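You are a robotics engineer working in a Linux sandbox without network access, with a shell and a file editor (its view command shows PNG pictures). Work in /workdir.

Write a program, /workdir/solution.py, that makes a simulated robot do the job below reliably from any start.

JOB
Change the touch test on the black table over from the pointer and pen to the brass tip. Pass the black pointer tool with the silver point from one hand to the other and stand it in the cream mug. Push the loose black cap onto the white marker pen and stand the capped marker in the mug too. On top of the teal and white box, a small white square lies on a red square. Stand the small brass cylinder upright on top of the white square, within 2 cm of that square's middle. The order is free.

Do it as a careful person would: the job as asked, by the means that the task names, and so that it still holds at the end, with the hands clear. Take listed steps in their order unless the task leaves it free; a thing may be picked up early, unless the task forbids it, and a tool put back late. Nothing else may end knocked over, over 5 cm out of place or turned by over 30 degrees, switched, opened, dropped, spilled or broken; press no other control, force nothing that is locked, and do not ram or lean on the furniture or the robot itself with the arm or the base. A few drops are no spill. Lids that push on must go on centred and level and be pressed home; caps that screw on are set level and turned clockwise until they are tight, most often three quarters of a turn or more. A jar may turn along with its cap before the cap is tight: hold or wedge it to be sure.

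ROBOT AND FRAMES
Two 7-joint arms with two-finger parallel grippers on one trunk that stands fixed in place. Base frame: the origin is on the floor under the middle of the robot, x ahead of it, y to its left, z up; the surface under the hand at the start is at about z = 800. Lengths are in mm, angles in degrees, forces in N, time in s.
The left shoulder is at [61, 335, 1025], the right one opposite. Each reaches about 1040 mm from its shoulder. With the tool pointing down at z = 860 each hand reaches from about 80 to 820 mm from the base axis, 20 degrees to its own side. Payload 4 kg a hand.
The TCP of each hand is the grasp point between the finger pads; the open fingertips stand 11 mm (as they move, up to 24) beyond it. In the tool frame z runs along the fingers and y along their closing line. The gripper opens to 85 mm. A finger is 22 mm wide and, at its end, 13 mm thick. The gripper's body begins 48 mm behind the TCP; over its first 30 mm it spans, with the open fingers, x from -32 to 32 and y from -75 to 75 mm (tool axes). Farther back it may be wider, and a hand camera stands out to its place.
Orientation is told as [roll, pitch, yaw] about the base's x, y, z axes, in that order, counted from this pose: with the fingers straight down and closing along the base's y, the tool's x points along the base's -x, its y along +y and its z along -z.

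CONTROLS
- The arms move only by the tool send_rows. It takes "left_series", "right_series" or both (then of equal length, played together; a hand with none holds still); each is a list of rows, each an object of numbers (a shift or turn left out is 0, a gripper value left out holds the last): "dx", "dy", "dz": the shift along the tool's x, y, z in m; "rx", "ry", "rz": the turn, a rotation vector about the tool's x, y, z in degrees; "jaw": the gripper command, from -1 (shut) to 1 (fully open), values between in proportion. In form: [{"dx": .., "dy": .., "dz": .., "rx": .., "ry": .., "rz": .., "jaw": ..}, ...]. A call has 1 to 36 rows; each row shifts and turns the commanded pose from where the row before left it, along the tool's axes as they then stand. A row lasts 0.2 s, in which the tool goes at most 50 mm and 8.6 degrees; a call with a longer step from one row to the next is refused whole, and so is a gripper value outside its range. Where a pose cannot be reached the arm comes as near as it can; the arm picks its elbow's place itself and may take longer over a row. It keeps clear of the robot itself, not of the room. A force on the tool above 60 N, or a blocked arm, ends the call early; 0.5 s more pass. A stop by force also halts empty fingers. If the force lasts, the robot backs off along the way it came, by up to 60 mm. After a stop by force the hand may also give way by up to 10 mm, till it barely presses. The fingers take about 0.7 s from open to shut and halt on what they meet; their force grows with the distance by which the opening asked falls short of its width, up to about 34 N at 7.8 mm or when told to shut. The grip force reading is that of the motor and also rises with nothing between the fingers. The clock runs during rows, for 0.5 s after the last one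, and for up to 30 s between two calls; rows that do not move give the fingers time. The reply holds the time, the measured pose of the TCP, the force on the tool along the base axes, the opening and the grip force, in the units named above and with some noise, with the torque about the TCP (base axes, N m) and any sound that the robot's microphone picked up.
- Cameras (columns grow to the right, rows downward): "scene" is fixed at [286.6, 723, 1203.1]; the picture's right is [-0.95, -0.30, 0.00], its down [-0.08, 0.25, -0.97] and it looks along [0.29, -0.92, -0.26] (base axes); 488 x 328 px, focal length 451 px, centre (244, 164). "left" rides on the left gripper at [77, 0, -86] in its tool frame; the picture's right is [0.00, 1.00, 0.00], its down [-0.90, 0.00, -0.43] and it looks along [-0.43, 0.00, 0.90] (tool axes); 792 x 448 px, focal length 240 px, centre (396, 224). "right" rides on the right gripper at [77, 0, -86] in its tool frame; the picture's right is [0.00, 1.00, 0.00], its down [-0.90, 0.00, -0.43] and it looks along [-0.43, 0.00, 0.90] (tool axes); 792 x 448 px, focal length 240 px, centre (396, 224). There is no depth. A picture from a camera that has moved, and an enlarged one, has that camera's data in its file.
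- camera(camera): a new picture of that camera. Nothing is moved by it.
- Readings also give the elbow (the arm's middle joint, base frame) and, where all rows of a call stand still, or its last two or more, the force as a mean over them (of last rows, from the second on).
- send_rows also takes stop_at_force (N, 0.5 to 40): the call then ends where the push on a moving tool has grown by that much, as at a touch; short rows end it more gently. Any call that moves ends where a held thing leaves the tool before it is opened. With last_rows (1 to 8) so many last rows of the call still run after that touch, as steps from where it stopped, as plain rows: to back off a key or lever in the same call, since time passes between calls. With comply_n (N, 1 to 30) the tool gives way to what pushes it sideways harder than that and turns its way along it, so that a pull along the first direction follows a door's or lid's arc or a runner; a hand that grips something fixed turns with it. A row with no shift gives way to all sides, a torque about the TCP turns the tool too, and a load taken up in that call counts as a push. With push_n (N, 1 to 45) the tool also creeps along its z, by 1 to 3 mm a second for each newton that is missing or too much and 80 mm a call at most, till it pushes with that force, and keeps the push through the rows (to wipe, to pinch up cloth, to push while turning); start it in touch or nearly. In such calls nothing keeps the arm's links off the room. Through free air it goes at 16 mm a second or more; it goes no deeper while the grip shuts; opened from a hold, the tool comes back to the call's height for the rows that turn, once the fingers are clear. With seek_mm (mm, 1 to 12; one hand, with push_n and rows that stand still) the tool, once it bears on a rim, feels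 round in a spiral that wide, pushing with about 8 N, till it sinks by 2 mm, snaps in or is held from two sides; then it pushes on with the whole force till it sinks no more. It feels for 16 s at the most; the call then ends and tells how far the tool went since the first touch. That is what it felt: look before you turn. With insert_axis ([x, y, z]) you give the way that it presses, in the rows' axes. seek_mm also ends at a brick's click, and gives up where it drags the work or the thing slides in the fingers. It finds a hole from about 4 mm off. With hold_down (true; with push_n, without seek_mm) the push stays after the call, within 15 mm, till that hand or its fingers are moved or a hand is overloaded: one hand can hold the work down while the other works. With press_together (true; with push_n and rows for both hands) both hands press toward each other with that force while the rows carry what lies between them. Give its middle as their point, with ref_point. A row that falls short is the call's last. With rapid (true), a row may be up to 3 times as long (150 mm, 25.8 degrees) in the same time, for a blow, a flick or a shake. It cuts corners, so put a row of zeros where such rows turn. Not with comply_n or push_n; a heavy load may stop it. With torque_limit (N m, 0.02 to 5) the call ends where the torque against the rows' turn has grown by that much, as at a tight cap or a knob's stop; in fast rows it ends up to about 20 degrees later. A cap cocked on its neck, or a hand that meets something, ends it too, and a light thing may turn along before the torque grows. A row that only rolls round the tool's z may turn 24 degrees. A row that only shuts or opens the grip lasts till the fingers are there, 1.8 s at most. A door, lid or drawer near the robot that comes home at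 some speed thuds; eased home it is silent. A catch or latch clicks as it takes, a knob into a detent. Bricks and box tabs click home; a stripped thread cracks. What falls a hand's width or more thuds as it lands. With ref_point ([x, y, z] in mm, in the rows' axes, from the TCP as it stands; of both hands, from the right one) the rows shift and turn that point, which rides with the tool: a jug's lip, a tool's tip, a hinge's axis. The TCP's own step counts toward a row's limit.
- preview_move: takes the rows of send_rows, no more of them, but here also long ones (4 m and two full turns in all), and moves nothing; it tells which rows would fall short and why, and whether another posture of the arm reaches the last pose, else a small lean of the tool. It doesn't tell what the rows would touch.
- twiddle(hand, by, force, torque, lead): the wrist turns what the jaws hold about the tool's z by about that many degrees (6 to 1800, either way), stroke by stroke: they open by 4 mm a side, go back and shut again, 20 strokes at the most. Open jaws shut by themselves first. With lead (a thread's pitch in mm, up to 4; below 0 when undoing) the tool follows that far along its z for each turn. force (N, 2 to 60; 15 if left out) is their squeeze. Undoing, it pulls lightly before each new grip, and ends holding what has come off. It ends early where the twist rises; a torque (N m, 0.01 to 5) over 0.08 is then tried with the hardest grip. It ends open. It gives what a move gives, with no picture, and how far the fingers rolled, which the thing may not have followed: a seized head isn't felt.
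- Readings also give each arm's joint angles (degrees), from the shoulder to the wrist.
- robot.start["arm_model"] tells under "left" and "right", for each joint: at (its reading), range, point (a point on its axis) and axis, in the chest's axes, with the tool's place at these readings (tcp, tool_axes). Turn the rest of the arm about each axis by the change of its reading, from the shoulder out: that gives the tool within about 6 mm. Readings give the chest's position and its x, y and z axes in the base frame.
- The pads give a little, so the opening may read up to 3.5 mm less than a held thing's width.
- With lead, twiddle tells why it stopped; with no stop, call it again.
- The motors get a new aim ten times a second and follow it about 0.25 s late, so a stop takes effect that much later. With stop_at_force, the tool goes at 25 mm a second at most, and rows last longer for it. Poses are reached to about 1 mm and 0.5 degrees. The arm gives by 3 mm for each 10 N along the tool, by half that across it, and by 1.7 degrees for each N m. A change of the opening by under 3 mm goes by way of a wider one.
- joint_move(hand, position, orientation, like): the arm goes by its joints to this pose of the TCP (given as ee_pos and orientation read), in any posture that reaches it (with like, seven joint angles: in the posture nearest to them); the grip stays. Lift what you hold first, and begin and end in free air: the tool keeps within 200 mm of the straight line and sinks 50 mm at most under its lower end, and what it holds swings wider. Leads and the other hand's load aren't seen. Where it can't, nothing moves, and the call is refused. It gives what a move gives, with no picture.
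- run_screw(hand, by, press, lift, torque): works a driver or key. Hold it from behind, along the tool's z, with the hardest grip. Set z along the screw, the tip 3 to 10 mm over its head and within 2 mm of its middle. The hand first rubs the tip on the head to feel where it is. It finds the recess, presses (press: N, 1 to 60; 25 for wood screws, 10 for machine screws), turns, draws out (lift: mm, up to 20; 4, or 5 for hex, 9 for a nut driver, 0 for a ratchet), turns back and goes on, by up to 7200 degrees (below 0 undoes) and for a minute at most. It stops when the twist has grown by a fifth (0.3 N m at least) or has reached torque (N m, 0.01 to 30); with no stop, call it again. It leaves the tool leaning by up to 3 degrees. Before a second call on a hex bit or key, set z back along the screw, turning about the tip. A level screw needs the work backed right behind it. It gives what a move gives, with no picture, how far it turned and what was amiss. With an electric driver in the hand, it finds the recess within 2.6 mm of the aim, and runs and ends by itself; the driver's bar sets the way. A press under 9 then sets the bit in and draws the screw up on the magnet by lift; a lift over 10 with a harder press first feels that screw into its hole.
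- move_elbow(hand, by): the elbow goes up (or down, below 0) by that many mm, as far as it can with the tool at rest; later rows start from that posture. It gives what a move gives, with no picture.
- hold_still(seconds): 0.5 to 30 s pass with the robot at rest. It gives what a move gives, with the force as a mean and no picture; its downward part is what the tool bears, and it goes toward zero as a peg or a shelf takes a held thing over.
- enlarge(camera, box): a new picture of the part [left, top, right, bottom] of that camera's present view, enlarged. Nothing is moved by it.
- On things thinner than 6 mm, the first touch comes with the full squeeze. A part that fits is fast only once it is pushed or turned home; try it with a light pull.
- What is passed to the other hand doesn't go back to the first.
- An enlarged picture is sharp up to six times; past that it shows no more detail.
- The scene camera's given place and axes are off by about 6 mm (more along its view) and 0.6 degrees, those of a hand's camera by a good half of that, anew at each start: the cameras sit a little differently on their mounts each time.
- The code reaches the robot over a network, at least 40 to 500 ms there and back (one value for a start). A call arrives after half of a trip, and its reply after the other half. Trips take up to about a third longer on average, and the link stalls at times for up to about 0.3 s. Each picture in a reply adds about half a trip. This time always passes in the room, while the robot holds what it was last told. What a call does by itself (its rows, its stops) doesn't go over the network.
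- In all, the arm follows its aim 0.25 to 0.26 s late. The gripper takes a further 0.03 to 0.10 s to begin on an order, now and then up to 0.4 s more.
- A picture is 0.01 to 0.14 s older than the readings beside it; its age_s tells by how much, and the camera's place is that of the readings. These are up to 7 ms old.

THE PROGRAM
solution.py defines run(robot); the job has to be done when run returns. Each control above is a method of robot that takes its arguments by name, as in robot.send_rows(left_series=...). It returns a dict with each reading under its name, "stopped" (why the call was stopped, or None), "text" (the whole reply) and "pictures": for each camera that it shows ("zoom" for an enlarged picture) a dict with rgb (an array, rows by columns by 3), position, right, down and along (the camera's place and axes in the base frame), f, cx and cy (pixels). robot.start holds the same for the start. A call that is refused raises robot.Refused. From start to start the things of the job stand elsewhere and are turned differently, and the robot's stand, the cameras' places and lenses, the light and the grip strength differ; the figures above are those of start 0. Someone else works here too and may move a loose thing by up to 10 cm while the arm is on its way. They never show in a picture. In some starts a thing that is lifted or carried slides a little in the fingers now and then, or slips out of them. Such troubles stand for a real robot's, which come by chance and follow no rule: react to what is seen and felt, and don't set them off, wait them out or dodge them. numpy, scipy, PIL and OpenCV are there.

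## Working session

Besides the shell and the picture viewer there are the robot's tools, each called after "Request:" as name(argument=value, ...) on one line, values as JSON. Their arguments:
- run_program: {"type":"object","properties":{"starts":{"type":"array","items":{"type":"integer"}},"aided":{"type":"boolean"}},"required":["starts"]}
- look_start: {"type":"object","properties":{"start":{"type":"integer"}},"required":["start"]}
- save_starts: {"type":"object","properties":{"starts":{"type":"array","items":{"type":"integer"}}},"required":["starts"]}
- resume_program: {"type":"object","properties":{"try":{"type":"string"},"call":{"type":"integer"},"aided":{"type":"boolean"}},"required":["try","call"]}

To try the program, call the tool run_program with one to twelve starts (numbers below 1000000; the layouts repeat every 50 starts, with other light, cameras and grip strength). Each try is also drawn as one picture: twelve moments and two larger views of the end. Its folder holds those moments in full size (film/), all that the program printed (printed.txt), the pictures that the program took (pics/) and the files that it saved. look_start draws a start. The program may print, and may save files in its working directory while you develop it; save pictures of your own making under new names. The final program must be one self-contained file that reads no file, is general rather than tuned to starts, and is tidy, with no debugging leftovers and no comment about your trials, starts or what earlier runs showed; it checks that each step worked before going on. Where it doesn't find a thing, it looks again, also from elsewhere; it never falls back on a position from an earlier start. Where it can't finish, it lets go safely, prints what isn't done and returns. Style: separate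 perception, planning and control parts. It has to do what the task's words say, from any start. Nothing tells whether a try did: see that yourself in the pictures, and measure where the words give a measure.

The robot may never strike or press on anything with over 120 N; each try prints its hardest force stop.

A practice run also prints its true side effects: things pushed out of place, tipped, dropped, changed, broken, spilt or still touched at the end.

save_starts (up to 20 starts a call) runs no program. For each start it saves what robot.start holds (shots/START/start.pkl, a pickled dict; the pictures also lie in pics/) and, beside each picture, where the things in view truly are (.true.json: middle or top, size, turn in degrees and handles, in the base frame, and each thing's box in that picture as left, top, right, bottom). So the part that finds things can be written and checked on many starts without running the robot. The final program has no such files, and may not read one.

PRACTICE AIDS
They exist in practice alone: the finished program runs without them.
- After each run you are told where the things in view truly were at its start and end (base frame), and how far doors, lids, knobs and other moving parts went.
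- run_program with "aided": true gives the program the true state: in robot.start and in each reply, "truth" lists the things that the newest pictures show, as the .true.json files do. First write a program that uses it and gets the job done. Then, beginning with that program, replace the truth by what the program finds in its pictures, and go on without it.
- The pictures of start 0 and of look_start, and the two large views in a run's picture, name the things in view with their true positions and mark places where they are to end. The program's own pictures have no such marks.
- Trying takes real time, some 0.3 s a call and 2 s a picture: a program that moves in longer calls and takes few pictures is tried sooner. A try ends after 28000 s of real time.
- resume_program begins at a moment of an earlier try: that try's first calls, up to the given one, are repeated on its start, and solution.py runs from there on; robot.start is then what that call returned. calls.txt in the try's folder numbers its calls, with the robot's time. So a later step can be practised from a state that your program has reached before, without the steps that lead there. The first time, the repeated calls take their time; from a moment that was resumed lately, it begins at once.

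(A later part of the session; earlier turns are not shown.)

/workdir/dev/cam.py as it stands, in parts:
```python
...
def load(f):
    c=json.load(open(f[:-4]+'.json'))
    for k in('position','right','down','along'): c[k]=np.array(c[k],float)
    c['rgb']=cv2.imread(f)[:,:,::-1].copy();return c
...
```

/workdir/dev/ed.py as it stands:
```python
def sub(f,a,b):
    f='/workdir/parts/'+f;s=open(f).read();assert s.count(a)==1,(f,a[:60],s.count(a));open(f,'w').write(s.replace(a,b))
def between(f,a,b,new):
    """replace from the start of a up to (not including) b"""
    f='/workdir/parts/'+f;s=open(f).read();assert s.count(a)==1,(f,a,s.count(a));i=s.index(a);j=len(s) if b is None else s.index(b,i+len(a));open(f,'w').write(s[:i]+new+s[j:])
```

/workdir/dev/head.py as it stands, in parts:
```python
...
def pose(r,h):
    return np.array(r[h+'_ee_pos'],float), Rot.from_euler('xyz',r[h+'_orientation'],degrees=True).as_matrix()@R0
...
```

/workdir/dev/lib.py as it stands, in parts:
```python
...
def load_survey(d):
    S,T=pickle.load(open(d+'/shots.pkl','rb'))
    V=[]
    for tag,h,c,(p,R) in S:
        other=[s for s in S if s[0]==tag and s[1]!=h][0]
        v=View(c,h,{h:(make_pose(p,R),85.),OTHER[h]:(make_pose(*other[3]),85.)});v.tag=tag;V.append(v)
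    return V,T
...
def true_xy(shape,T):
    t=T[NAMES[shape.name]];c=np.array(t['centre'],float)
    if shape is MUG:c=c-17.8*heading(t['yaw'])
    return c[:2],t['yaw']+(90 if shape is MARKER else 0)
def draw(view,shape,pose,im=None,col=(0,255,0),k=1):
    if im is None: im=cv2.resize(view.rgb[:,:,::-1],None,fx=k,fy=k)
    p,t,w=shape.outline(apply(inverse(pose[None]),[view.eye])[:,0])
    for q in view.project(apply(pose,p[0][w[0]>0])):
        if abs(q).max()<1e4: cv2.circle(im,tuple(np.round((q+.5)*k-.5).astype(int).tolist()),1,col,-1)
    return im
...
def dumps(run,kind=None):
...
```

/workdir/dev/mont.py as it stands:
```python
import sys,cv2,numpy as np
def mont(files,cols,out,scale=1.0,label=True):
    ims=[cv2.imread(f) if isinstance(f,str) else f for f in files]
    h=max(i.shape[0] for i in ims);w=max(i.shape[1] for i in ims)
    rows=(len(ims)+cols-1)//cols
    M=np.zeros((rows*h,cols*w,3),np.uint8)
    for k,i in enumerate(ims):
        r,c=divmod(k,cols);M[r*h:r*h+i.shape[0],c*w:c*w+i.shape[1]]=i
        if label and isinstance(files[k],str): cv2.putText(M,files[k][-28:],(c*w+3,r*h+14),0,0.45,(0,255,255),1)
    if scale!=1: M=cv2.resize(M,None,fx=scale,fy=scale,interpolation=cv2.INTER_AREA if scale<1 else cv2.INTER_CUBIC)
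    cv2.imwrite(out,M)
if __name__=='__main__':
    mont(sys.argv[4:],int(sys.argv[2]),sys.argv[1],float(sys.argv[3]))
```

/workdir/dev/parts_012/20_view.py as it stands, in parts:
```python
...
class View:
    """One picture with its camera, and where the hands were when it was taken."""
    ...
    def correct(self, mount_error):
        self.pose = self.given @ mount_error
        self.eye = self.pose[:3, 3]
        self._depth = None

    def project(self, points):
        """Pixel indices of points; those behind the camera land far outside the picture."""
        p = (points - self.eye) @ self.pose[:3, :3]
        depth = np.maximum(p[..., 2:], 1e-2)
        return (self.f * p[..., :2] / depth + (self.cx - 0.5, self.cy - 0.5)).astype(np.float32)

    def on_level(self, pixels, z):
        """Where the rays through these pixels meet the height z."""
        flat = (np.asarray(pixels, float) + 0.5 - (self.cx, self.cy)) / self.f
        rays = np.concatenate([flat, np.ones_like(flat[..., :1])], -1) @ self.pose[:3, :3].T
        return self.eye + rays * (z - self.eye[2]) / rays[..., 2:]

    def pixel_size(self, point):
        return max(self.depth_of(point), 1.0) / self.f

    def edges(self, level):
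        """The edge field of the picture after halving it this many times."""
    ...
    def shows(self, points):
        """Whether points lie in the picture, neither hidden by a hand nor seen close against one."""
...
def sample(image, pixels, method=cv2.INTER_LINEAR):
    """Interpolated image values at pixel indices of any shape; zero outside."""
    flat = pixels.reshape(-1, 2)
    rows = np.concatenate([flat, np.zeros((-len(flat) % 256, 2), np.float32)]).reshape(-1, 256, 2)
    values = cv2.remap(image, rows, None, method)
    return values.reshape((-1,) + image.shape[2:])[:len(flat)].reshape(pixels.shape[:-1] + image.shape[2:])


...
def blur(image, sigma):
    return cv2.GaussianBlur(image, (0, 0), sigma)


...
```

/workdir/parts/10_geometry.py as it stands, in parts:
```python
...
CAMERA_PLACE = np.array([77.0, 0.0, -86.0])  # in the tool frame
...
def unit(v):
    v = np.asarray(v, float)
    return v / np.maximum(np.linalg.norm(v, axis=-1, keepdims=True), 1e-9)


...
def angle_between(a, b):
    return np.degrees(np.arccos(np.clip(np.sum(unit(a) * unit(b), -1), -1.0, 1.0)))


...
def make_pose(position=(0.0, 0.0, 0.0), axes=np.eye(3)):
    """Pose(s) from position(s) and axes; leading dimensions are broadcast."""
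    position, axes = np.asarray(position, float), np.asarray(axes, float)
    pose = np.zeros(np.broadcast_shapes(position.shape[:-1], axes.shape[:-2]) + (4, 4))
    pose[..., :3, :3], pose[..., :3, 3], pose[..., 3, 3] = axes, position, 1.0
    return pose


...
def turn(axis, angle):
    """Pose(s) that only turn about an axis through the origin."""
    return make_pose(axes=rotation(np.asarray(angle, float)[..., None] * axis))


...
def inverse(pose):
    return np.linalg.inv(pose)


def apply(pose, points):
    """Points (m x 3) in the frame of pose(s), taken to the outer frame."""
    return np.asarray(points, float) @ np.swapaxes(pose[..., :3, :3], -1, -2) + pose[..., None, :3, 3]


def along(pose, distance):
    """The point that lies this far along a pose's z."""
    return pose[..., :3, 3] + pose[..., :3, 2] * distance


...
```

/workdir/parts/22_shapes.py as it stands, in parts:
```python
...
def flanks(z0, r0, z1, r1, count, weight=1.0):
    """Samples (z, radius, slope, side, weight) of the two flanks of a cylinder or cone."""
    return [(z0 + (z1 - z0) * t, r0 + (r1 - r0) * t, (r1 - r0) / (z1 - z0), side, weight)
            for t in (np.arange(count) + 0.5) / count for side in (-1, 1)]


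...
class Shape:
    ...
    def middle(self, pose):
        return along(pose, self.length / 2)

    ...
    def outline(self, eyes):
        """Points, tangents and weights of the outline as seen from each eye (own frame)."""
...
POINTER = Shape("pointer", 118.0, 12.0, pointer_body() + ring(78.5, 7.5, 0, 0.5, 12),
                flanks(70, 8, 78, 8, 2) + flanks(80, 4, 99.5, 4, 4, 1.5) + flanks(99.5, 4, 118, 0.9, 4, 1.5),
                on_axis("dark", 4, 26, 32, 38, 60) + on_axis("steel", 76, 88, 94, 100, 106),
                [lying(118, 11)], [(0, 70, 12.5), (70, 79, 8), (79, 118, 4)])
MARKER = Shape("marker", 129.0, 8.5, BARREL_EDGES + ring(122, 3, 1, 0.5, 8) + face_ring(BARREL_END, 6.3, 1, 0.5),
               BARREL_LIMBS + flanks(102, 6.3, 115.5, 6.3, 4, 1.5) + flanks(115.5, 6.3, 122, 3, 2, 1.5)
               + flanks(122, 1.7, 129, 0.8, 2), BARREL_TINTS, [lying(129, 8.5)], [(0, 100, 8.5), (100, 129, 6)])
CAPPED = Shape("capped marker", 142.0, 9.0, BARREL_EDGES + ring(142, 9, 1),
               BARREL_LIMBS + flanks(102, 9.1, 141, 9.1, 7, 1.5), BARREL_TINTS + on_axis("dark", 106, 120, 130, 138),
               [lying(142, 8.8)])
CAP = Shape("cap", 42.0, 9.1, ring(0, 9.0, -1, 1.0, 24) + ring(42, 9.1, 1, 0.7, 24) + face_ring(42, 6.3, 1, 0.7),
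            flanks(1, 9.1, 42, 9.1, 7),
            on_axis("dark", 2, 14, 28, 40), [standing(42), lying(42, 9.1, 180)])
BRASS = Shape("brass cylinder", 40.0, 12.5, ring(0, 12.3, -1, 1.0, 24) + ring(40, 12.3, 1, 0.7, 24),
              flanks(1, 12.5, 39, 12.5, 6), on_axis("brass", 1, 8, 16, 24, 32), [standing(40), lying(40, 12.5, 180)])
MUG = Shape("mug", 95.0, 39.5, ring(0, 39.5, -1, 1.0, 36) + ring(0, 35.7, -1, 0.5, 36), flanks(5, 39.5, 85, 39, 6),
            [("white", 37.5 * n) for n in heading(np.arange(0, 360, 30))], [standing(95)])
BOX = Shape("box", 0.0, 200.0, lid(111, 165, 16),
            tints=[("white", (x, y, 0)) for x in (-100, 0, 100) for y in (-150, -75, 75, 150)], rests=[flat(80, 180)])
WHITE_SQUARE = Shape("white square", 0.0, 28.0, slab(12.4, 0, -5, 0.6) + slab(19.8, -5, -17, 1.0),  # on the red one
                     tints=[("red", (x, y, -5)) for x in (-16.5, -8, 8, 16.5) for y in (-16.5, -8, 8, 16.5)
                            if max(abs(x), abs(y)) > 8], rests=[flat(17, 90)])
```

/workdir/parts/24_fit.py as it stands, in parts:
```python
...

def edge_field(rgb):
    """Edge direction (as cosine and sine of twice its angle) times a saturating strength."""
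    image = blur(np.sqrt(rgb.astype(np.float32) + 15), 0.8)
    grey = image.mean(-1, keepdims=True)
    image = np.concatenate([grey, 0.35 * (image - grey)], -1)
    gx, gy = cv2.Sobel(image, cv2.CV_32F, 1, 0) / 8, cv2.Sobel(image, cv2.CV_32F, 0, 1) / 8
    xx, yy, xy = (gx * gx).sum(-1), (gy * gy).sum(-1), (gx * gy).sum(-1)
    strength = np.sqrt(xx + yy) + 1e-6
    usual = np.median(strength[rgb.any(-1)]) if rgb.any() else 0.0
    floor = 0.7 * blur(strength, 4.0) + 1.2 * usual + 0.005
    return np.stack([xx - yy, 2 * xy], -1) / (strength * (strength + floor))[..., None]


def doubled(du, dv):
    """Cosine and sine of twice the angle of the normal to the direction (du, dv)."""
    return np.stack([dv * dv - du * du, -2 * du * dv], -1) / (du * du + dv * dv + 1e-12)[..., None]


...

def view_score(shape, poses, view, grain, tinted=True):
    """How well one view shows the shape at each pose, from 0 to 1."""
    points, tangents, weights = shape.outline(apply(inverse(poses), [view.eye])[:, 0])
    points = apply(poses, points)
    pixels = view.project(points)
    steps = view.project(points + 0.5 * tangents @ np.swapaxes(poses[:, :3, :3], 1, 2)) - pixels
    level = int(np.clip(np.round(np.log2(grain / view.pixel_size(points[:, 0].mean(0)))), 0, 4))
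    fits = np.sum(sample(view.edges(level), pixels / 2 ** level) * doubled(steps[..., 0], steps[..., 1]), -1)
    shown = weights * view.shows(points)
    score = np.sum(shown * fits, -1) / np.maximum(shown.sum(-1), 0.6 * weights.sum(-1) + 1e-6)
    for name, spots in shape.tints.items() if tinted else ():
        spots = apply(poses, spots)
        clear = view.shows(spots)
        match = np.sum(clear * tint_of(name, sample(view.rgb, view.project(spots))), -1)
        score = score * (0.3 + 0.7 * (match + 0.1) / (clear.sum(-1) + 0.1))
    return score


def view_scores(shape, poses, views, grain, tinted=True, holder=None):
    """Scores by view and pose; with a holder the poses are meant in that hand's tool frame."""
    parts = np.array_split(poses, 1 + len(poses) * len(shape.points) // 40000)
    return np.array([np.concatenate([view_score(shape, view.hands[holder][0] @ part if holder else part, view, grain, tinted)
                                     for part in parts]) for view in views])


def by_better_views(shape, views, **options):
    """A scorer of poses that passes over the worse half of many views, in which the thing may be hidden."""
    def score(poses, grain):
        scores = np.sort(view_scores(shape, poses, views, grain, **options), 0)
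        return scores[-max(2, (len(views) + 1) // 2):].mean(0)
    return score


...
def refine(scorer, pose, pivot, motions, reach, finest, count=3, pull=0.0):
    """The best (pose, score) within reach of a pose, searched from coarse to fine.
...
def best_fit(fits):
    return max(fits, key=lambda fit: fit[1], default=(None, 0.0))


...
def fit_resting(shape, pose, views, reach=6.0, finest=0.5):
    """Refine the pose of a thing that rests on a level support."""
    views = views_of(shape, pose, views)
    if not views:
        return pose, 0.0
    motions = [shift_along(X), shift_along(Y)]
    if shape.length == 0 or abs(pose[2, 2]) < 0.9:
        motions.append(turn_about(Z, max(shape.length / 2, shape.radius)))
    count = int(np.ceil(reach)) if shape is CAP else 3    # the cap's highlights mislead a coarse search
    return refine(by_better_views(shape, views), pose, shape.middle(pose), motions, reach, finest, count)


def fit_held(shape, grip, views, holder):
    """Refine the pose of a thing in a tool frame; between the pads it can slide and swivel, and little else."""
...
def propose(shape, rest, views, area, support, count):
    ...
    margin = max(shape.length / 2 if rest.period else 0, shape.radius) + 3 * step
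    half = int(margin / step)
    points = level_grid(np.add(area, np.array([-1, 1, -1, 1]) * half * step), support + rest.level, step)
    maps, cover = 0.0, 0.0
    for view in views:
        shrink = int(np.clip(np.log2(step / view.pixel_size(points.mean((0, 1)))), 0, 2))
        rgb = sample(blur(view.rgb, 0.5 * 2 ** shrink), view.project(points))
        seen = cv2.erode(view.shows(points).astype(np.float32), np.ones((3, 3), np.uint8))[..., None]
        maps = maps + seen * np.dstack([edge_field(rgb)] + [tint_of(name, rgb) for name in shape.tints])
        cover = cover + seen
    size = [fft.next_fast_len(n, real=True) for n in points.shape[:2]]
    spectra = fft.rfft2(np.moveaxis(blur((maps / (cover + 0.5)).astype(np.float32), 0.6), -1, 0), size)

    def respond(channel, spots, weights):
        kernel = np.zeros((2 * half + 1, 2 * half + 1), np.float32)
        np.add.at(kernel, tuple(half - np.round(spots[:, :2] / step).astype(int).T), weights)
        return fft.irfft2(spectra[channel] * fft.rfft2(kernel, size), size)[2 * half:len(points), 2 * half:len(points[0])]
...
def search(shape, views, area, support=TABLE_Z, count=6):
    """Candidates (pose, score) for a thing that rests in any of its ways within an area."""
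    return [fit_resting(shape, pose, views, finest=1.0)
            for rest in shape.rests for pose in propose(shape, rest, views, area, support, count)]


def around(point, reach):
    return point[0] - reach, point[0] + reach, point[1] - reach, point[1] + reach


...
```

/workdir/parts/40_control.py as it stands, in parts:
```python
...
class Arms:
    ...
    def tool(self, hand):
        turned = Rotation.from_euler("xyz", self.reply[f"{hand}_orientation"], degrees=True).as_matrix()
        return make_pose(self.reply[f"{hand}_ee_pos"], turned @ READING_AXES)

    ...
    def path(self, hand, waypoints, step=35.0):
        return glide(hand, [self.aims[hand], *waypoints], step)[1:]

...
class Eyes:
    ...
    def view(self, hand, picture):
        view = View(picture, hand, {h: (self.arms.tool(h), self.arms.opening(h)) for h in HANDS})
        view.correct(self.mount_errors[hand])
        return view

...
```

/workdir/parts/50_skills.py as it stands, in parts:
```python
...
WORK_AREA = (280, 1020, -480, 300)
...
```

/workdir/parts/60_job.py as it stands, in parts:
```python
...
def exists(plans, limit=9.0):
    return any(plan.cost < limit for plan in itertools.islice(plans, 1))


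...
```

View /workdir/dev/m1.png

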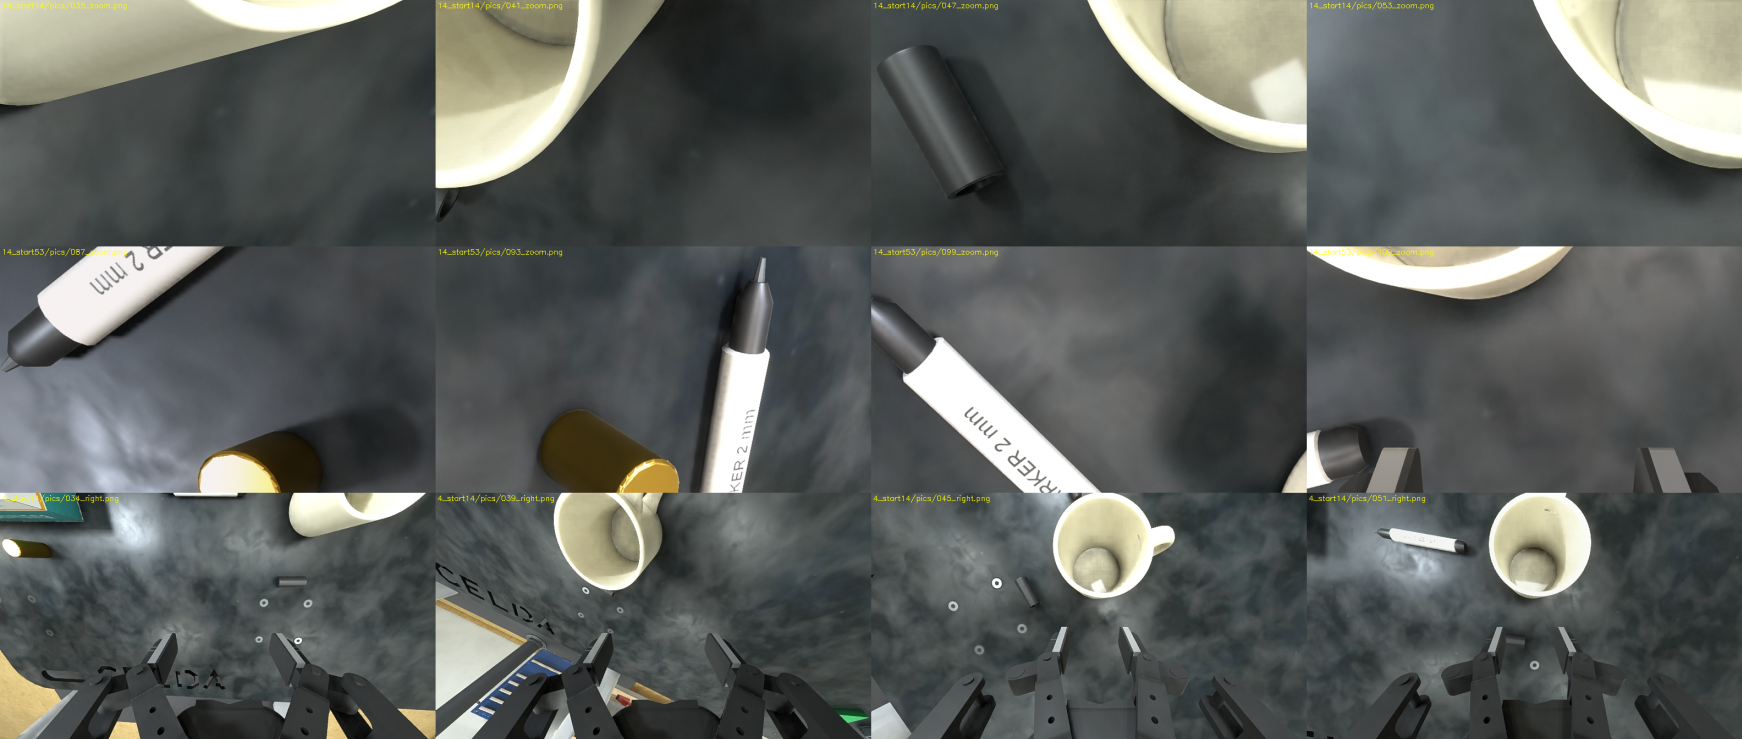

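```bash
cd /workdir/dev && ls ../runs/014_start14/pics | sed -n '18,26p'; cat ../runs/014_start14/pics/034_right.json | cut -c1-700; cat > e1.py <<'E'
from ed import *
between('24_fit.py','def view_score(','    for name, spots in shape.tints','''def view_score(shape, poses, view, grain, tinted=True, both_sides=False):
    """How well one view shows the shape at each pose, from 0 to 1.

    With both_sides, a strong edge along one side does not make up for none along the other.
    """
    eyes = apply(inverse(poses), [view.eye])
    points, tangents, weights = shape.outline(eyes[:, 0])
    on_left = np.cross(eyes, points)[..., 2] > 0
    points = apply(poses, points)
    pixels = view.project(points)
    steps = view.project(points + 0.5 * tangents @ np.swapaxes(poses[:, :3, :3], 1, 2)) - pixels
    level = int(np.clip(np.round(np.log2(grain / view.pixel_size(points[:, 0].mean(0)))), 0, 4))
    fits = np.sum(sample(view.edges(level), pixels / 2 ** level) * doubled(steps[..., 0], steps[..., 1]), -1)
    shown = weights * view.shows(points)

    def mean_fit(part):
        return np.sum(part * shown * fits, -1) / np.maximum(np.sum(part * shown, -1), 0.6 * np.sum(part * weights, -1) + 1e-6)

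    score = mean_fit(1.0)
    if both_sides:
        score = 0.2 * score + 0.8 * np.sqrt(np.maximum(mean_fit(on_left), 0) * np.maximum(mean_fit(~on_left), 0))
''')
between('24_fit.py','def view_scores(','def by_better_views','''def view_scores(shape, poses, views, grain, holder=None, **options):
    """Scores by view and pose; with a holder the poses are meant in that hand's tool frame."""
    parts = np.array_split(poses, 1 + len(poses) * len(shape.points) // 40000)
    return np.array([np.concatenate([view_score(shape, view.hands[holder][0] @ part if holder else part, view, grain, **options)
                                     for part in parts]) for view in views])


''')
sub('24_fit.py','return refine(by_better_views(shape, views), pose,','return refine(by_better_views(shape, views, both_sides=True), pose,')
E
python3 e1.py
```

```text
010_right.png
017_left.json
017_left.png
018_zoom.json
018_zoom.png
034_right.json
034_right.png
035_zoom.json
035_zoom.png
{"position": [481.2, -129.9, 1037.0], "right": [0.0014, -0.9983, -0.0584], "down": [-0.9299, -0.0228, 0.3671], "along": [-0.3678, 0.0537, -0.9284], "f": 240.0, "cx": 396.0, "cy": 224.0, "age_s": 0.05}
```

```bash
cd /workdir/dev && cat > t_cap.py <<'E'
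from lib import *
import json,os
TR={'014_start14':[(447,-231,1)],'014_start53':[(381,-61,38),(429,-162,31),(437,-248,2)],'014_start7':[(484,-312,19),(554,-404,178),(526,-355,108),(615,-298,-88)]}
MOUNT=make_pose(CAMERA_PLACE,np.column_stack([(0,1,0),unit((-.9,0,-.43)),unit((-.43,0,.9))]))
for run in sys.argv[1:]:
    tr=TR[run]
    for f in sorted(glob.glob(f'/workdir/runs/{run}/pics/*[tt].png'))[10:]:
        d=json.load(open(f[:-3]+'json'));d['rgb']=cv2.imread(f)[:,:,::-1];h='left' if 'left' in f else 'right'
        v=View(d,h,{});v.hands={h:(v.pose@inverse(MOUNT),85.)}
        c=v.on_level(np.array([396,150.]),809)
        t0=time.time();F=sorted(search(CAP,[v],around(c,200)),key=lambda f:-f[1]);dt=time.time()-t0
        T=[make_pose((x,y,800))@turn(Z,a+90)@CAP.rests[1].pose for x,y,a in tr]
        p,s=best_fit([fit_resting(CAP,p,[v],8,.5) for p in T])
        e=np.array([np.linalg.norm(CAP.middle(q)-CAP.middle(p)) for q,_ in F]);sc=np.array([s for _,s in F])
        print(run[-7:],os.path.basename(f),f'slant {angle_between(v.eye-p[:3,3],Z):.0f} off {np.abs(p[:2,3]-c[:2]).max():.0f} true {s:.2f} found {sc[e<6].max(initial=0):.2f} false {sc[e>25].max():.2f} {dt:.1f}s',flush=True)
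E
python3 t_cap.py 014_start14 > o1.txt & python3 t_cap.py 014_start53 014_start7 > o2.txt; wait; cat o1.txt o2.txt
```

```text
start14 039_right.png slant 41 off 77 true 0.18 found 0.00 false 0.44 1.5s
start14 045_right.png slant 22 off 90 true 0.32 found 0.29 false 0.45 1.2s
start14 051_right.png slant 20 off 108 true 0.27 found 0.30 false 0.43 1.1s
start14 057_right.png slant 27 off 112 true 0.34 found 0.32 false 0.44 1.1s
start14 063_right.png slant 15 off 93 true 0.29 found 0.00 false 0.41 1.1s
start14 069_right.png slant 27 off 123 true 0.39 found 0.00 false 0.44 1.1s
start14 075_right.png slant 18 off 103 true 0.20 found 0.00 false 0.38 1.1s
start14 081_right.png slant 19 off 99 true 0.36 found 0.35 false 0.44 1.1s
start14 086_right.png slant 14 off 88 true 0.32 found 0.34 false 0.42 1.1s
start14 092_right.png slant 28 off 127 true 0.30 found 0.00 false 0.42 1.1s
start14 098_right.png slant 14 off 84 true 0.39 found 0.31 false 0.42 1.1s
start14 103_right.png slant 26 off 111 true 0.31 found 0.00 false 0.45 1.1s
start14 109_right.png slant 16 off 96 true 0.26 found 0.00 false 0.40 1.1s
start53 039_right.png slant 52 off 12 true 0.54 found 0.00 false 0.38 1.4s
start53 044_right.png slant 37 off 23 true 0.56 found 0.00 false 0.43 1.1s
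start53 059_right.png slant 17 off 101 true 0.25 found 0.00 false 0.21 1.1s
start53 064_right.png slant 53 off 12 true 0.57 found 0.00 false 0.49 1.1s
start53 069_right.png slant 15 off 18 true 0.34 found 0.26 false 0.49 1.2s
start53 086_right.png slant 23 off 95 true 0.24 found 0.24 false 0.41 1.1s
start53 091_right.png slant 33 off 153 true 0.16 found 0.00 false 0.41 1.1s
start53 097_right.png slant 49 off 172 true 0.00 found 0.00 false 0.46 1.1s
start53 103_right.png slant 51 off 281 true 0.00 found 0.00 false 0.48 1.1s
start53 108_right.png slant 51 off 239 true 0.00 found 0.00 false 0.46 1.1s
start53 112_right.png slant 44 off 203 true 0.12 found 0.00 false 0.48 1.1s
_start7 043_right.png slant 68 off 73 true 0.36 found 0.00 false 0.26 1.1s
_start7 049_right.png slant 15 off 19 true 0.43 found 0.00 false 0.53 1.1s
_start7 064_right.png slant 17 off 60 true 0.49 found 0.43 false 0.31 1.1s
_start7 068_right.png slant 53 off 11 true 0.49 found 0.00 false 0.29 1.1s
_start7 072_right.png slant 38 off 33 true 0.42 found 0.00 false 0.40 1.1s
_start7 089_right.png slant 11 off 34 true 0.30 found 0.28 false 0.30 1.1s
_start7 094_right.png slant 28 off 61 true 0.29 found 0.28 false 0.27 1.4s
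_start7 097_right.png slant 35 off 137 true 0.46 found 0.00 false 0.28 1.2s
_start7 103_right.png slant 31 off 50 true 0.53 found 0.52 false 0.26 1.1s
_start7 106_right.png slant 35 off 4 true 0.55 found 0.51 false 0.31 1.7s
_start7 111_right.png slant 21 off 41 true 0.54 found 0.00 false 0.46 1.2s
_start7 126_right.png slant 25 off 50 true 0.45 found 0.43 false 0.30 1.1s
_start7 130_right.png slant 50 off 24 true 0.49 found 0.48 false 0.36 1.1s
```

```bash
cd /workdir/dev && cat > t_cap2.py <<'E'
from lib import *
import json,os,lib
TR={'014_start14':[(447,-231,1)],'014_start53':[(381,-61,38),(429,-162,31),(437,-248,2)],'014_start7':[(484,-312,19),(554,-404,178),(526,-355,108),(615,-298,-88)]}
MOUNT=make_pose(CAMERA_PLACE,np.column_stack([(0,1,0),unit((-.9,0,-.43)),unit((-.43,0,.9))]))
def load(f):
    d=json.load(open(f[:-3]+'json'));d['rgb']=cv2.imread(f)[:,:,::-1];h='left'
    v=View(d,h,{});v.hands={h:(v.pose@inverse(MOUNT),85.)};return v
if not os.path.exists('cap.pkl'):
  C=[]
  for run,tr in TR.items():
    for f in sorted(glob.glob(f'/workdir/runs/{run}/pics/*[tm].png'))[10:]:
        v=load(f);c=v.on_level(np.array([396,150. if 'zoom' not in f else 224]),809)
        F=sorted(search(CAP,[v],around(c,200 if 'zoom' not in f else 60)),key=lambda f:-f[1])
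        T=[make_pose((x,y,800))@turn(Z,a+90)@CAP.rests[1].pose for x,y,a in tr]
        p,s=best_fit([fit_resting(CAP,p,[v],8,.5) for p in T])
        ok=s>.2 and v.shows(apply(p,CAP.points)).mean()>.9
        C.append((f,p if ok else None,[q for q,_ in F if min(np.linalg.norm(CAP.middle(q)-CAP.middle(t)) for t in T)>30][:4]))
  pickle.dump(C,open('cap.pkl','wb'))
C=pickle.load(open('cap.pkl','rb'))
def field(mode,k,sig,fl):
  def f(rgb):
    image = blur(np.sqrt(rgb.astype(np.float32) + 15), 0.8)
    if mode=='hp': image=image-k*blur(image,sig)
    grey = image.mean(-1, keepdims=True)
    image = np.concatenate([grey, 0.35 * (image - grey)], -1)
    gx, gy = cv2.Sobel(image, cv2.CV_32F, 1, 0) / 8, cv2.Sobel(image, cv2.CV_32F, 0, 1) / 8
    xx, yy, xy = (gx * gx).sum(-1), (gy * gy).sum(-1), (gx * gy).sum(-1)
    strength = np.sqrt(xx + yy) + 1e-6
    floor = fl * blur(strength, 4.0) + 1.2 * np.median(strength) + 0.005
    F=np.stack([xx - yy, 2 * xy], -1) / (strength * (strength + floor))[..., None]
    if mode=='sub': F=F-k*blur(F,sig)
    if mode=='pow': F=F*np.linalg.norm(F,axis=-1,keepdims=True)**k
    return F
  return f
for cfg in eval(sys.argv[1]):
    lib.edge_field=field(*cfg);R={0:([],[]),1:([],[])}
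    for f,p,fs in C:
        v=load(f);z=int('zoom' in f)
        if p is not None:R[z][0].append(fit_resting(CAP,p,[v],1.5,.5)[1])
        if fs:R[z][1].append(max(fit_resting(CAP,q,[v],2,.5)[1] for q in fs))
    print(cfg,*[f'\n  {"wz"[z]} true {np.percentile(t,[0,10,25,50,90])} false {np.percentile(f,[10,50,75,90,100])}' for z,(t,f) in R.items()],flush=True)
E
python3 t_cap2.py "[('no',0,1,.7)]"; python3 t_cap2.py "[('hp',1,2,.7),('hp',1,4,.7),('hp',1,1.2,.7)]" > o1.txt & python3 t_cap2.py "[('sub',1,4,.7),('sub',1,2.5,.7),('pow',1,1,.7)]" >o2.txt; wait; cat o1.txt o2.txt
```

```text
('no', 0, 1, 0.7) 
  w true [0.2  0.26 0.31 0.4  0.55] false [0.28 0.42 0.46 0.49 0.54] 
  z true [0.31 0.33 0.35 0.4  0.52] false [0.26 0.42 0.46 0.48 0.57]
('hp', 1, 2, 0.7) 
  w true [0.15 0.27 0.34 0.43 0.52] false [0.15 0.38 0.42 0.46 0.52] 
  z true [0.33 0.38 0.43 0.46 0.5 ] false [0.18 0.39 0.41 0.47 0.58]
('hp', 1, 4, 0.7) 
  w true [0.17 0.28 0.33 0.44 0.53] false [0.19 0.39 0.41 0.44 0.53] 
  z true [0.35 0.38 0.41 0.45 0.49] false [0.21 0.39 0.42 0.45 0.55]
('hp', 1, 1.2, 0.7) 
  w true [0.12 0.24 0.34 0.41 0.52] false [0.14 0.38 0.41 0.47 0.51] 
  z true [0.35 0.38 0.42 0.46 0.49] false [0.16 0.39 0.42 0.47 0.58]
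('sub', 1, 4, 0.7) 
  w true [0.11 0.16 0.2  0.29 0.39] false [0.15 0.26 0.28 0.34 0.38] 
  z true [0.14 0.16 0.18 0.21 0.3 ] false [0.11 0.23 0.25 0.28 0.35]
('sub', 1, 2.5, 0.7) 
  w true [0.08 0.12 0.16 0.22 0.3 ] false [0.1  0.2  0.21 0.25 0.3 ] 
  z true [0.1  0.11 0.12 0.17 0.21] false [0.07 0.16 0.18 0.19 0.24]
('pow', 1, 1, 0.7) 
  w true [0.12 0.16 0.2  0.25 0.38] false [0.15 0.32 0.35 0.37 0.41] 
  z true [0.18 0.19 0.21 0.24 0.34] false [0.14 0.32 0.34 0.36 0.43]
```

```bash
cd /workdir/dev && cat > t_x.py <<'E'
import sys;sys.argv=['x','[]']
from t_cap2 import *
ims=[]
for f,p,fs in C[::5]:
    if not fs: continue
    v=load(f);q,s=best_fit([fit_resting(CAP,q,[v],2,.5) for q in fs])
    k=max(1,int(round(v.pixel_size(q[:3,3])/0.25)))
    im=draw(v,CAP,q,k=k);c=(v.project(CAP.middle(q))*k).astype(int)+400
    im=cv2.copyMakeBorder(im,560,560,560,560,0)[c[1]:c[1]+320,c[0]:c[0]+320].copy()
    cv2.putText(im,f'{s:.2f} k{k}',(5,20),0,.6,(0,255,255),2)
    if im.shape[:2]==(320,320):ims.append(im)
ims=(ims+[ims[0]*0]*15)[:15]
cv2.imwrite('m1.png',np.vstack([np.hstack(ims[k:k+5]) for k in (0,5,10)]))
E
python3 t_x.py
```

```text
(no output)
```

View /workdir/dev/m1.png

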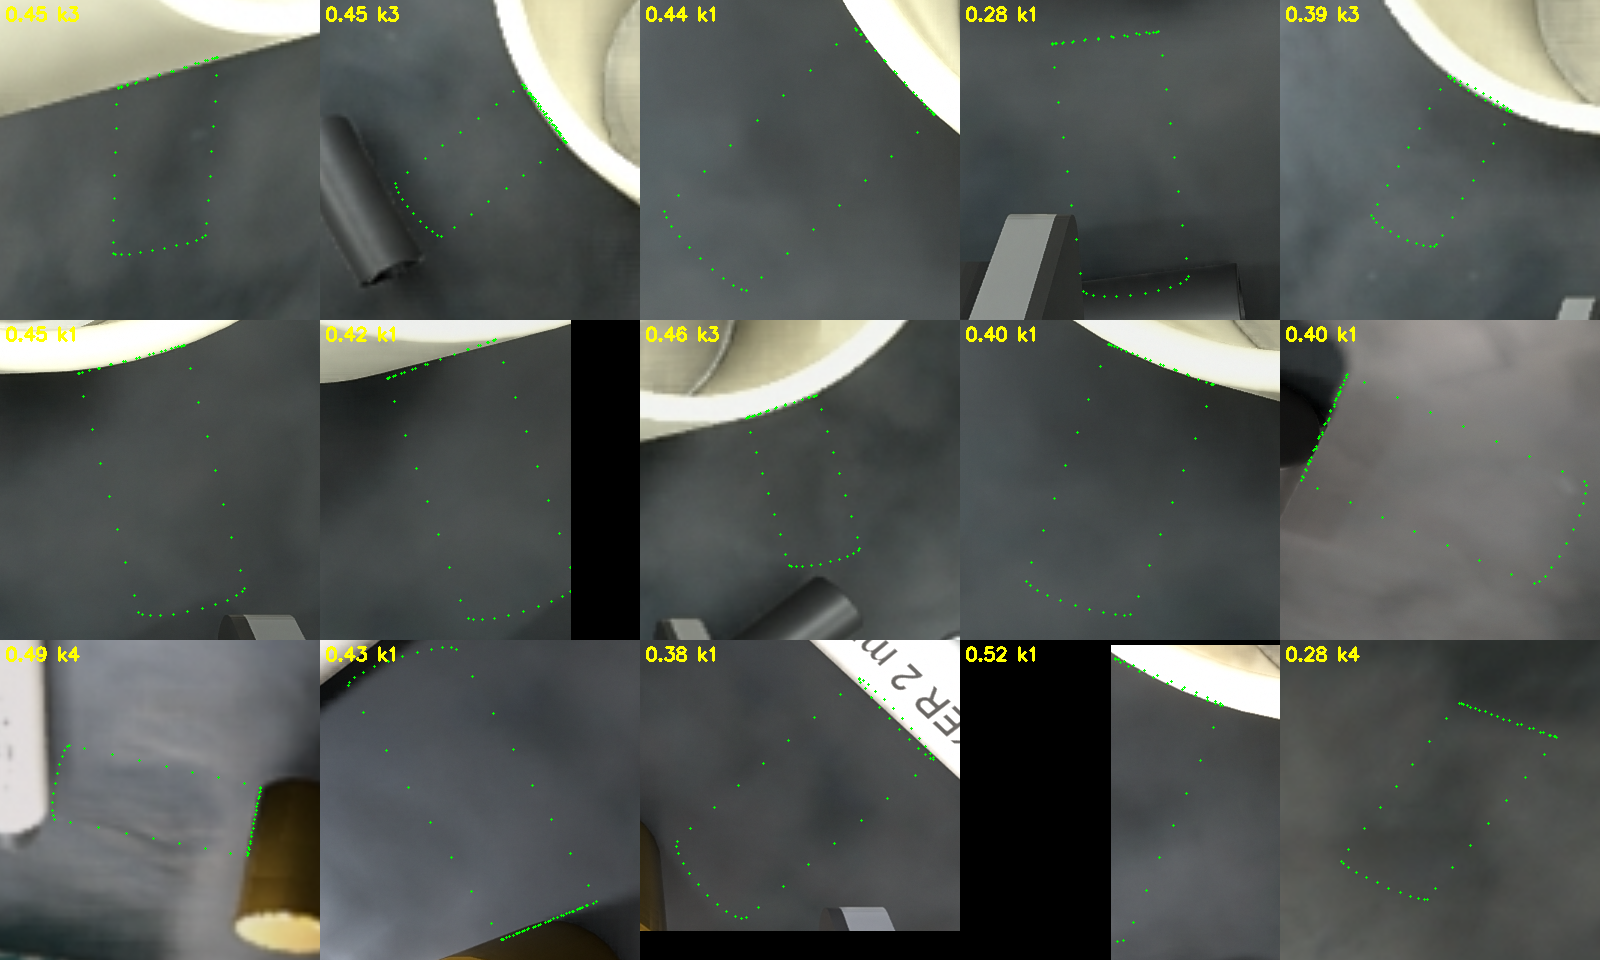

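```bash
cd /workdir/dev && cat > e1.py <<'E'
from ed import *
between('24_fit.py','def view_score(','    for name, spots in shape.tints','''def view_score(shape, poses, view, grain, tinted=True, all_round=False):
    """How well one view shows the shape at each pose, from 0 to 1.

    With all_round, a strong edge along one half of the outline does not make up for none along the other.
    """
    eyes = apply(inverse(poses), [view.eye])
    own, tangents, weights = shape.outline(eyes[:, 0])
    points = apply(poses, own)
    pixels = view.project(points)
    steps = view.project(points + 0.5 * tangents @ np.swapaxes(poses[:, :3, :3], 1, 2)) - pixels
    level = int(np.clip(np.round(np.log2(grain / view.pixel_size(points[:, 0].mean(0)))), 0, 4))
    fits = np.sum(sample(view.edges(level), pixels / 2 ** level) * doubled(steps[..., 0], steps[..., 1]), -1)
    shown = weights * view.shows(points)

    def mean_fit(part):
        return np.sum(part * shown * fits, -1) / np.maximum(np.sum(part * shown, -1), 0.6 * np.sum(part * weights, -1) + 1e-6)

    score = mean_fit(1.0)
    if all_round:
        across = np.cross(eyes, Z)
        halves = [np.sum((own - shape.length / 2 * Z) * way, -1) > 0 for way in (across, np.cross(eyes, across))]
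        score = (1-MIX[0]) * score + MIX[0] * np.min([mean_fit(part) for half in halves for part in (half, ~half)], 0)
''')
sub('24_fit.py','both_sides=True','all_round=shape is CAP')
sub('24_fit.py','def edge_field(rgb):','MIX=[0.5]\ndef edge_field(rgb):')
E
python3 e1.py; python3 - <<'E'
s=open('/workdir/dev/t_cap2.py').read()
s=s.replace("    lib.edge_field=field(*cfg);R=","    lib.edge_field=field(*cfg[2:]);MIX[0]=cfg[0];CAP.limbs=np.array(flanks(1,9.1,42,9.1,14,cfg[1]));R=")
open('/workdir/dev/t_cap2.py','w').write(s)
E
python3 t_cap2.py "[(0,1.5,'no',0,1,.7),(.6,.5,'no',0,1,.7),(.6,1.5,'no',0,1,.7),(1,1.5,'no',0,1,.7)]" > o1.txt & python3 t_cap2.py "[(.6,1,'hp',1,2,.7),(.6,1.5,'hp',1,3,.7),(.6,2.5,'hp',1,3,.7),(1,1.5,'hp',1,3,.7)]" >o2.txt; wait; cat o1.txt o2.txt
```

```text
(0, 1.5, 'no', 0, 1, 0.7) 
  w true [0.15 0.24 0.32 0.4  0.53] false [0.24 0.3  0.34 0.36 0.58] 
  z true [0.33 0.33 0.37 0.43 0.51] false [0.23 0.29 0.33 0.4  0.58]
(0.6, 0.5, 'no', 0, 1, 0.7) 
  w true [0.11 0.22 0.27 0.34 0.52] false [0.21 0.27 0.31 0.34 0.5 ] 
  z true [0.28 0.29 0.32 0.36 0.48] false [0.18 0.26 0.28 0.31 0.54]
(0.6, 1.5, 'no', 0, 1, 0.7) 
  w true [0.07 0.17 0.28 0.35 0.52] false [0.19 0.22 0.27 0.3  0.56] 
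  z true [0.29 0.3  0.34 0.38 0.47] false [0.17 0.21 0.24 0.34 0.57]
(1, 1.5, 'no', 0, 1, 0.7) 
  w true [0.01 0.15 0.26 0.33 0.52] false [0.16 0.2  0.24 0.29 0.56] 
  z true [0.27 0.3  0.33 0.37 0.45] false [0.14 0.19 0.22 0.33 0.56]
(0.6, 1, 'hp', 1, 2, 0.7) 
  w true [0.09 0.19 0.29 0.39 0.51] false [0.11 0.19 0.22 0.25 0.48] 
  z true [0.3  0.36 0.41 0.44 0.49] false [0.13 0.18 0.21 0.22 0.54]
(0.6, 1.5, 'hp', 1, 3, 0.7) 
  w true [0.06 0.19 0.3  0.4  0.53] false [0.13 0.18 0.23 0.25 0.48] 
  z true [0.33 0.35 0.39 0.43 0.49] false [0.13 0.17 0.21 0.22 0.5 ]
(0.6, 2.5, 'hp', 1, 3, 0.7) 
  w true [0.03 0.16 0.31 0.4  0.55] false [0.12 0.16 0.21 0.25 0.51] 
  z true [0.34 0.36 0.39 0.42 0.51] false [0.11 0.15 0.2  0.23 0.5 ]
(1, 1.5, 'hp', 1, 3, 0.7) 
  w true [0.02 0.13 0.29 0.38 0.52] false [0.11 0.16 0.2  0.24 0.47] 
  z true [0.33 0.35 0.37 0.41 0.48] false [0.1  0.15 0.17 0.2  0.48]
```

```bash
cd /workdir/dev && cat > e1.py <<'E'
from ed import *
sub('24_fit.py','MIX=[0.5]\n','')
sub('24_fit.py','(1-MIX[0]) * score + MIX[0] *','0.4 * score + 0.6 *')
sub('24_fit.py','''    grey = image.mean(-1, keepdims=True)
''','''    image -= blur(image, 3.0)
    grey = image.mean(-1, keepdims=True)
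''')
sub('22_shapes.py','''            flanks(1, 9.1, 42, 9.1, 7),
            on_axis''','''            flanks(1, 9.1, 42, 9.1, 12, 1.5), on_axis''')
E
python3 e1.py; cat > t_det.py <<'E'
from lib import *
cal=pickle.load(open('/workdir/dev/cal.pkl','rb'));R={}
for d in sorted(glob.glob('/workdir/runs/006_*')):
    V,T=load_survey(d)
    for v in V:v.correct(cal[d][v.hand])
    V=[v for v in V if v.tag[-1]!='z']
    for sh,sup,area in((BOX,800,(500,900,50,450)),(WHITE_SQUARE,880,(500,900,50,450)),(CAP,800,WORK_AREA),(BRASS,800,WORK_AREA),(POINTER,800,WORK_AREA),(MARKER,800,WORK_AREA),(MUG,800,WORK_AREA)):
        if len(sys.argv)>1 and sh.name[:3] not in sys.argv[1]:continue
        xy,yaw=true_xy(sh,T)
        f=sorted(search(sh,V,area,sup,6 if sh.length else 3),key=lambda c:-c[1])
        err=np.array([np.linalg.norm(sh.middle(p)[:2]-xy) for p,s in f]);sc=np.array([s for p,s in f])
        R.setdefault(sh.name,[]).append((err[0],sc[err<6].max(initial=0),sc[err>25].max(initial=0)))
for k,v in R.items():
    v=np.array(v);print(k,'err',np.sort(v[:,0])[-3:],'true',np.sort(v[:,1])[[0,1,2,6,-1]],'false',np.sort(v[:,2])[-4:])
E
python3 t_det.py > o1.txt & python3 t_cap.py 014_start14 014_start53 014_start7 > o2.txt; wait; cat o1.txt; awk '{print $2,$4,$8,$10,$12}' o2.txt | paste - - -
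```

```text
box err [1.41 2.   2.24] true [0.49 0.55 0.57 0.62 0.7 ] false [0. 0. 0. 0.]
white square err [1.   1.41 2.  ] true [0.4  0.44 0.46 0.48 0.51] false [0.2  0.2  0.24 0.35]
cap err [1.41 1.41 1.41] true [0.44 0.44 0.45 0.48 0.5 ] false [0.31 0.31 0.33 0.34]
brass cylinder err [1. 1. 1.] true [0.48 0.53 0.54 0.62 0.64] false [0.25 0.26 0.29 0.44]
pointer err [  1.41   1.41 230.36] true [0.   0.36 0.37 0.48 0.5 ] false [0.27 0.27 0.28 0.28]
marker err [1.41 1.41 2.  ] true [0.37 0.38 0.38 0.42 0.44] false [0.22 0.22 0.22 0.23]
mug err [1.28 1.5  1.77] true [0.58 0.59 0.6  0.63 0.65] false [0.11 0.13 0.13 0.15]
039_right.png 42 0.16 0.16 0.21	045_right.png 22 0.38 0.36 0.23	051_right.png 17 0.29 0.29 0.22
057_right.png 27 0.35 0.35 0.27	063_right.png 15 0.18 0.21 0.25	069_right.png 28 0.14 0.00 0.24
075_right.png 17 0.09 0.00 0.22	081_right.png 20 0.28 0.27 0.25	086_right.png 15 0.41 0.38 0.24
092_right.png 26 0.29 0.35 0.25	098_right.png 13 0.39 0.37 0.23	103_right.png 27 0.29 0.36 0.26
109_right.png 15 0.15 0.20 0.23	039_right.png 51 0.37 0.28 0.24	044_right.png 37 0.54 0.52 0.31
059_right.png 17 0.38 0.31 0.22	064_right.png 53 0.40 0.28 0.22	069_right.png 15 0.44 0.32 0.30
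086_right.png 24 0.35 0.34 0.17	091_right.png 36 0.06 0.00 0.41	097_right.png 49 0.00 0.00 0.30
103_right.png 51 0.00 0.00 0.22	108_right.png 51 0.00 0.00 0.29	112_right.png 44 0.09 0.00 0.23
043_right.png 68 0.38 0.37 0.25	049_right.png 15 0.50 0.47 0.35	064_right.png 17 0.38 0.37 0.21
068_right.png 53 0.45 0.41 0.17	072_right.png 38 0.46 0.36 0.33	089_right.png 11 0.37 0.32 0.22
094_right.png 29 0.35 0.32 0.15	097_right.png 35 0.45 0.35 0.16	103_right.png 31 0.48 0.47 0.18
106_right.png 35 0.44 0.40 0.20	111_right.png 21 0.58 0.45 0.30	126_right.png 25 0.40 0.39 0.23
130_right.png 50 0.50 0.48 0.17		
```

```bash
cd /workdir/dev && cat t_held.py t_mug.py
```

```text
from lib import *
import collections
for run in sys.argv[1:]:
  for d in dumps(run,'held'):
    sh=d['shape'];t=d['truth'];tool=d['views'][0].hands[d['holder']][0]
    t0=time.process_time();g,s=fit_held(sh,d['grip'],d['views'],d['holder'])
    def err(g):
        w=tool@g;return np.linalg.norm(along(w,64.5 if sh is CAPPED else sh.length/2)-t['centre']), min(angle_between(w[:3,2],Z),angle_between(w[:3,2],-Z))-min(t['tilt'],180-t['tilt'])
    print(d['n'],sh.name,len(d['views']),f'{s:.2f}','prior %.1f %.0f old %.1f %.0f new %.1f %.0f'%(*err(d['grip']),*err(d['fit']),*err(g)),f'{time.process_time()-t0:.1f}s')
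from lib import *
ims=[]
for r in sys.argv[1:]:
  for d in dumps(r,'mug'):
    out=f"{r} {d['n']} {d['shape'].name:14s}"
    for sh in (POINTER,CAPPED):
        t=time.time();p,s=fit_in_mug(sh,d['mug'],d['views'],sh is POINTER)
        out+=f" | {sh.name} {s:.2f} {[round(float(view_score(sh,p[None],v,.5)[0]),2) for v in d['views']]}"+(f" err {np.linalg.norm(along(p,64.5 if sh is CAPPED else 59)-d['truth']['centre']):.1f}" if sh is d['shape'] and d['truth'] else '')
        if sh is POINTER: cur=[draw(v,sh,p) for v in d['views']]
        else: cur=[draw(v,sh,p,im,(0,0,255)) for v,im in zip(d['views'],cur)]
    print(out);ims+=[c[40:408,196:596] for c in cur]
mont(ims,6,'/workdir/dev/m1.png',.7)
```

```bash
cd /workdir/dev && cat > e1.py <<'E'
from ed import *
sub('24_fit.py','''def edge_field(rgb):
    """Edge direction (as cosine and sine of twice its angle) times a saturating strength."""''','''def edge_field(rgb, sharp=True):
    """Edge direction (as cosine and sine of twice its angle) times a saturating strength; sharp leaves out soft shading."""''')
sub('24_fit.py','    image -= blur(image, 3.0)\n','    image -= sharp * blur(image, 3.0)\n')
sub('24_fit.py','[edge_field(rgb)]','[edge_field(rgb, step < 2)]')
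E
python3 e1.py; cat > t_held.py <<'E'
from lib import *
R={}
for run in sys.argv[1:]:
  for d in dumps(run,'held'):
    sh=d['shape'];t=d['truth'];tool=d['views'][0].hands[d['holder']][0]
    if not t: continue
    g,s=fit_held(sh,d['grip'],d['views'],d['holder'])
    def err(g):
        w=tool@g;return np.linalg.norm(along(w,64.5 if sh is CAPPED else sh.length/2)-t['centre']), abs(min(angle_between(w[:3,2],Z),angle_between(w[:3,2],-Z))-min(t['tilt'],180-t['tilt']))
    R.setdefault(sh.name,[]).append((d['score'],s,*err(d['fit']),*err(g)))
for k,v in R.items():
    v=np.array(v);print(k,len(v),'score old/new min',v[:,:2].min(0),'med',np.median(v[:,:2],0),'err old/new mean',v[:,2:].mean(0),'max',v[:,2:].max(0))
E
RUNS="010_start13 011_start10 011_start16 011_start5 011_start9 012_start1 012_start12 012_start24 012_start8"
(python3 t_det.py poi,mar,cap; python3 t_held.py $RUNS) > o1.txt & python3 t_mug.py $RUNS > o2.txt; wait; cat o1.txt o2.txt
```

```text
cap err [1.41 1.41 1.41] true [0.44 0.44 0.45 0.48 0.5 ] false [0.31 0.31 0.33 0.34]
pointer err [  1.41   1.41 310.54] true [0.   0.36 0.41 0.47 0.5 ] false [0.26 0.27 0.27 0.27]
marker err [1.41 1.41 2.  ] true [0.38 0.38 0.38 0.42 0.44] false [0.22 0.23 0.23 0.24]
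pointer 21 score old/new min [0.21 0.2 ] med [0.4  0.36] err old/new mean [ 2.08 65.72  2.87 65.49] max [ 6.45 88.04 11.59 86.93]
cap 14 score old/new min [0.31 0.31] med [0.44 0.41] err old/new mean [1.47 1.86 1.58 1.54] max [2.54 3.67 2.29 2.41]
marker 14 score old/new min [0.1  0.07] med [0.42 0.39] err old/new mean [20.81  0.54 21.61  0.81] max [59.6   0.96 59.18  4.45]
capped marker 10 score old/new min [0.42 0.36] med [0.5  0.45] err old/new mean [1.51 0.7  1.66 0.58] max [2.71 1.7  3.12 1.57]
brass cylinder 9 score old/new min [0.41 0.39] med [0.46 0.43] err old/new mean [1.72 2.57 2.16 2.77] max [2.36 4.66 5.53 6.51]
010_start13 71 pointer        | pointer 0.28 [0.28, 0.28] err 1.0 | capped marker 0.15 [0.12, 0.21]
010_start13 154 capped marker  | pointer 0.15 [0.23, 0.13] | capped marker 0.24 [0.24, 0.23] err 0.4
010_start13 162 capped marker  | pointer 0.22 [0.2, 0.27] | capped marker 0.25 [0.23, 0.32] err 0.2
011_start10 100 pointer        | pointer 0.26 [0.51, 0.18] err 7.3 | capped marker 0.12 [0.33, 0.05]
011_start10 183 capped marker  | pointer 0.17 [0.17, 0.17] | capped marker 0.22 [0.23, 0.22] err 1.3
011_start16 68 pointer        | pointer 0.20 [0.17, 0.29] err 6.8 | capped marker 0.14 [0.06, 0.37]
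011_start16 154 capped marker  | pointer 0.12 [0.13, 0.12] | capped marker 0.24 [0.24, 0.25] err 3.7
011_start5 66 pointer        | pointer 0.15 [0.09, 0.36] err 9.4 | capped marker 0.12 [0.08, 0.23]
011_start5 74 pointer        | pointer 0.19 [0.29, 0.16] err 1.8 | capped marker 0.11 [0.15, 0.1]
011_start5 330 capped marker  | pointer 0.24 [0.29, 0.22] | capped marker 0.23 [0.23, 0.23] err 1.2
011_start5 338 capped marker  | pointer 0.26 [0.26, 0.26] | capped marker 0.24 [0.24, 0.25] err 1.2
011_start9 61 pointer        | pointer 0.23 [0.21, 0.29] err 1.2 | capped marker 0.10 [0.16, 0.08]
011_start9 423 capped marker  | pointer 0.19 [0.19, 0.19] | capped marker 0.30 [0.35, 0.29] err 1.7
012_start1 63 pointer        | pointer 0.14 [0.14, 0.13] err 9.1 | capped marker 0.11 [0.12, 0.11]
012_start1 149 capped marker  | pointer 0.17 [0.15, 0.21] | capped marker 0.19 [0.21, 0.19] err 4.1
012_start12 93 pointer        | pointer 0.14 [0.14, 0.14] err 6.3 | capped marker 0.10 [0.16, 0.08]
012_start12 193 capped marker  | pointer 0.14 [0.14, 0.14] | capped marker 0.21 [0.2, 0.23] err 6.8
012_start24 64 pointer        | pointer 0.15 [0.19, 0.14] err 7.7 | capped marker 0.06 [0.05, 0.09]
012_start24 147 capped marker  | pointer 0.13 [0.16, 0.13] | capped marker 0.15 [0.17, 0.14] err 4.5
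012_start24 151 capped marker  | pointer 0.14 [0.14, 0.14] | capped marker 0.16 [0.13, 0.23] err 4.5
012_start8 66 pointer        | pointer 0.13 [0.11, 0.17] err 22.4 | capped marker 0.10 [0.07, 0.17]
012_start8 160 capped marker  | pointer 0.15 [0.15, 0.16] | capped marker 0.27 [0.29, 0.26] err 1.3
```

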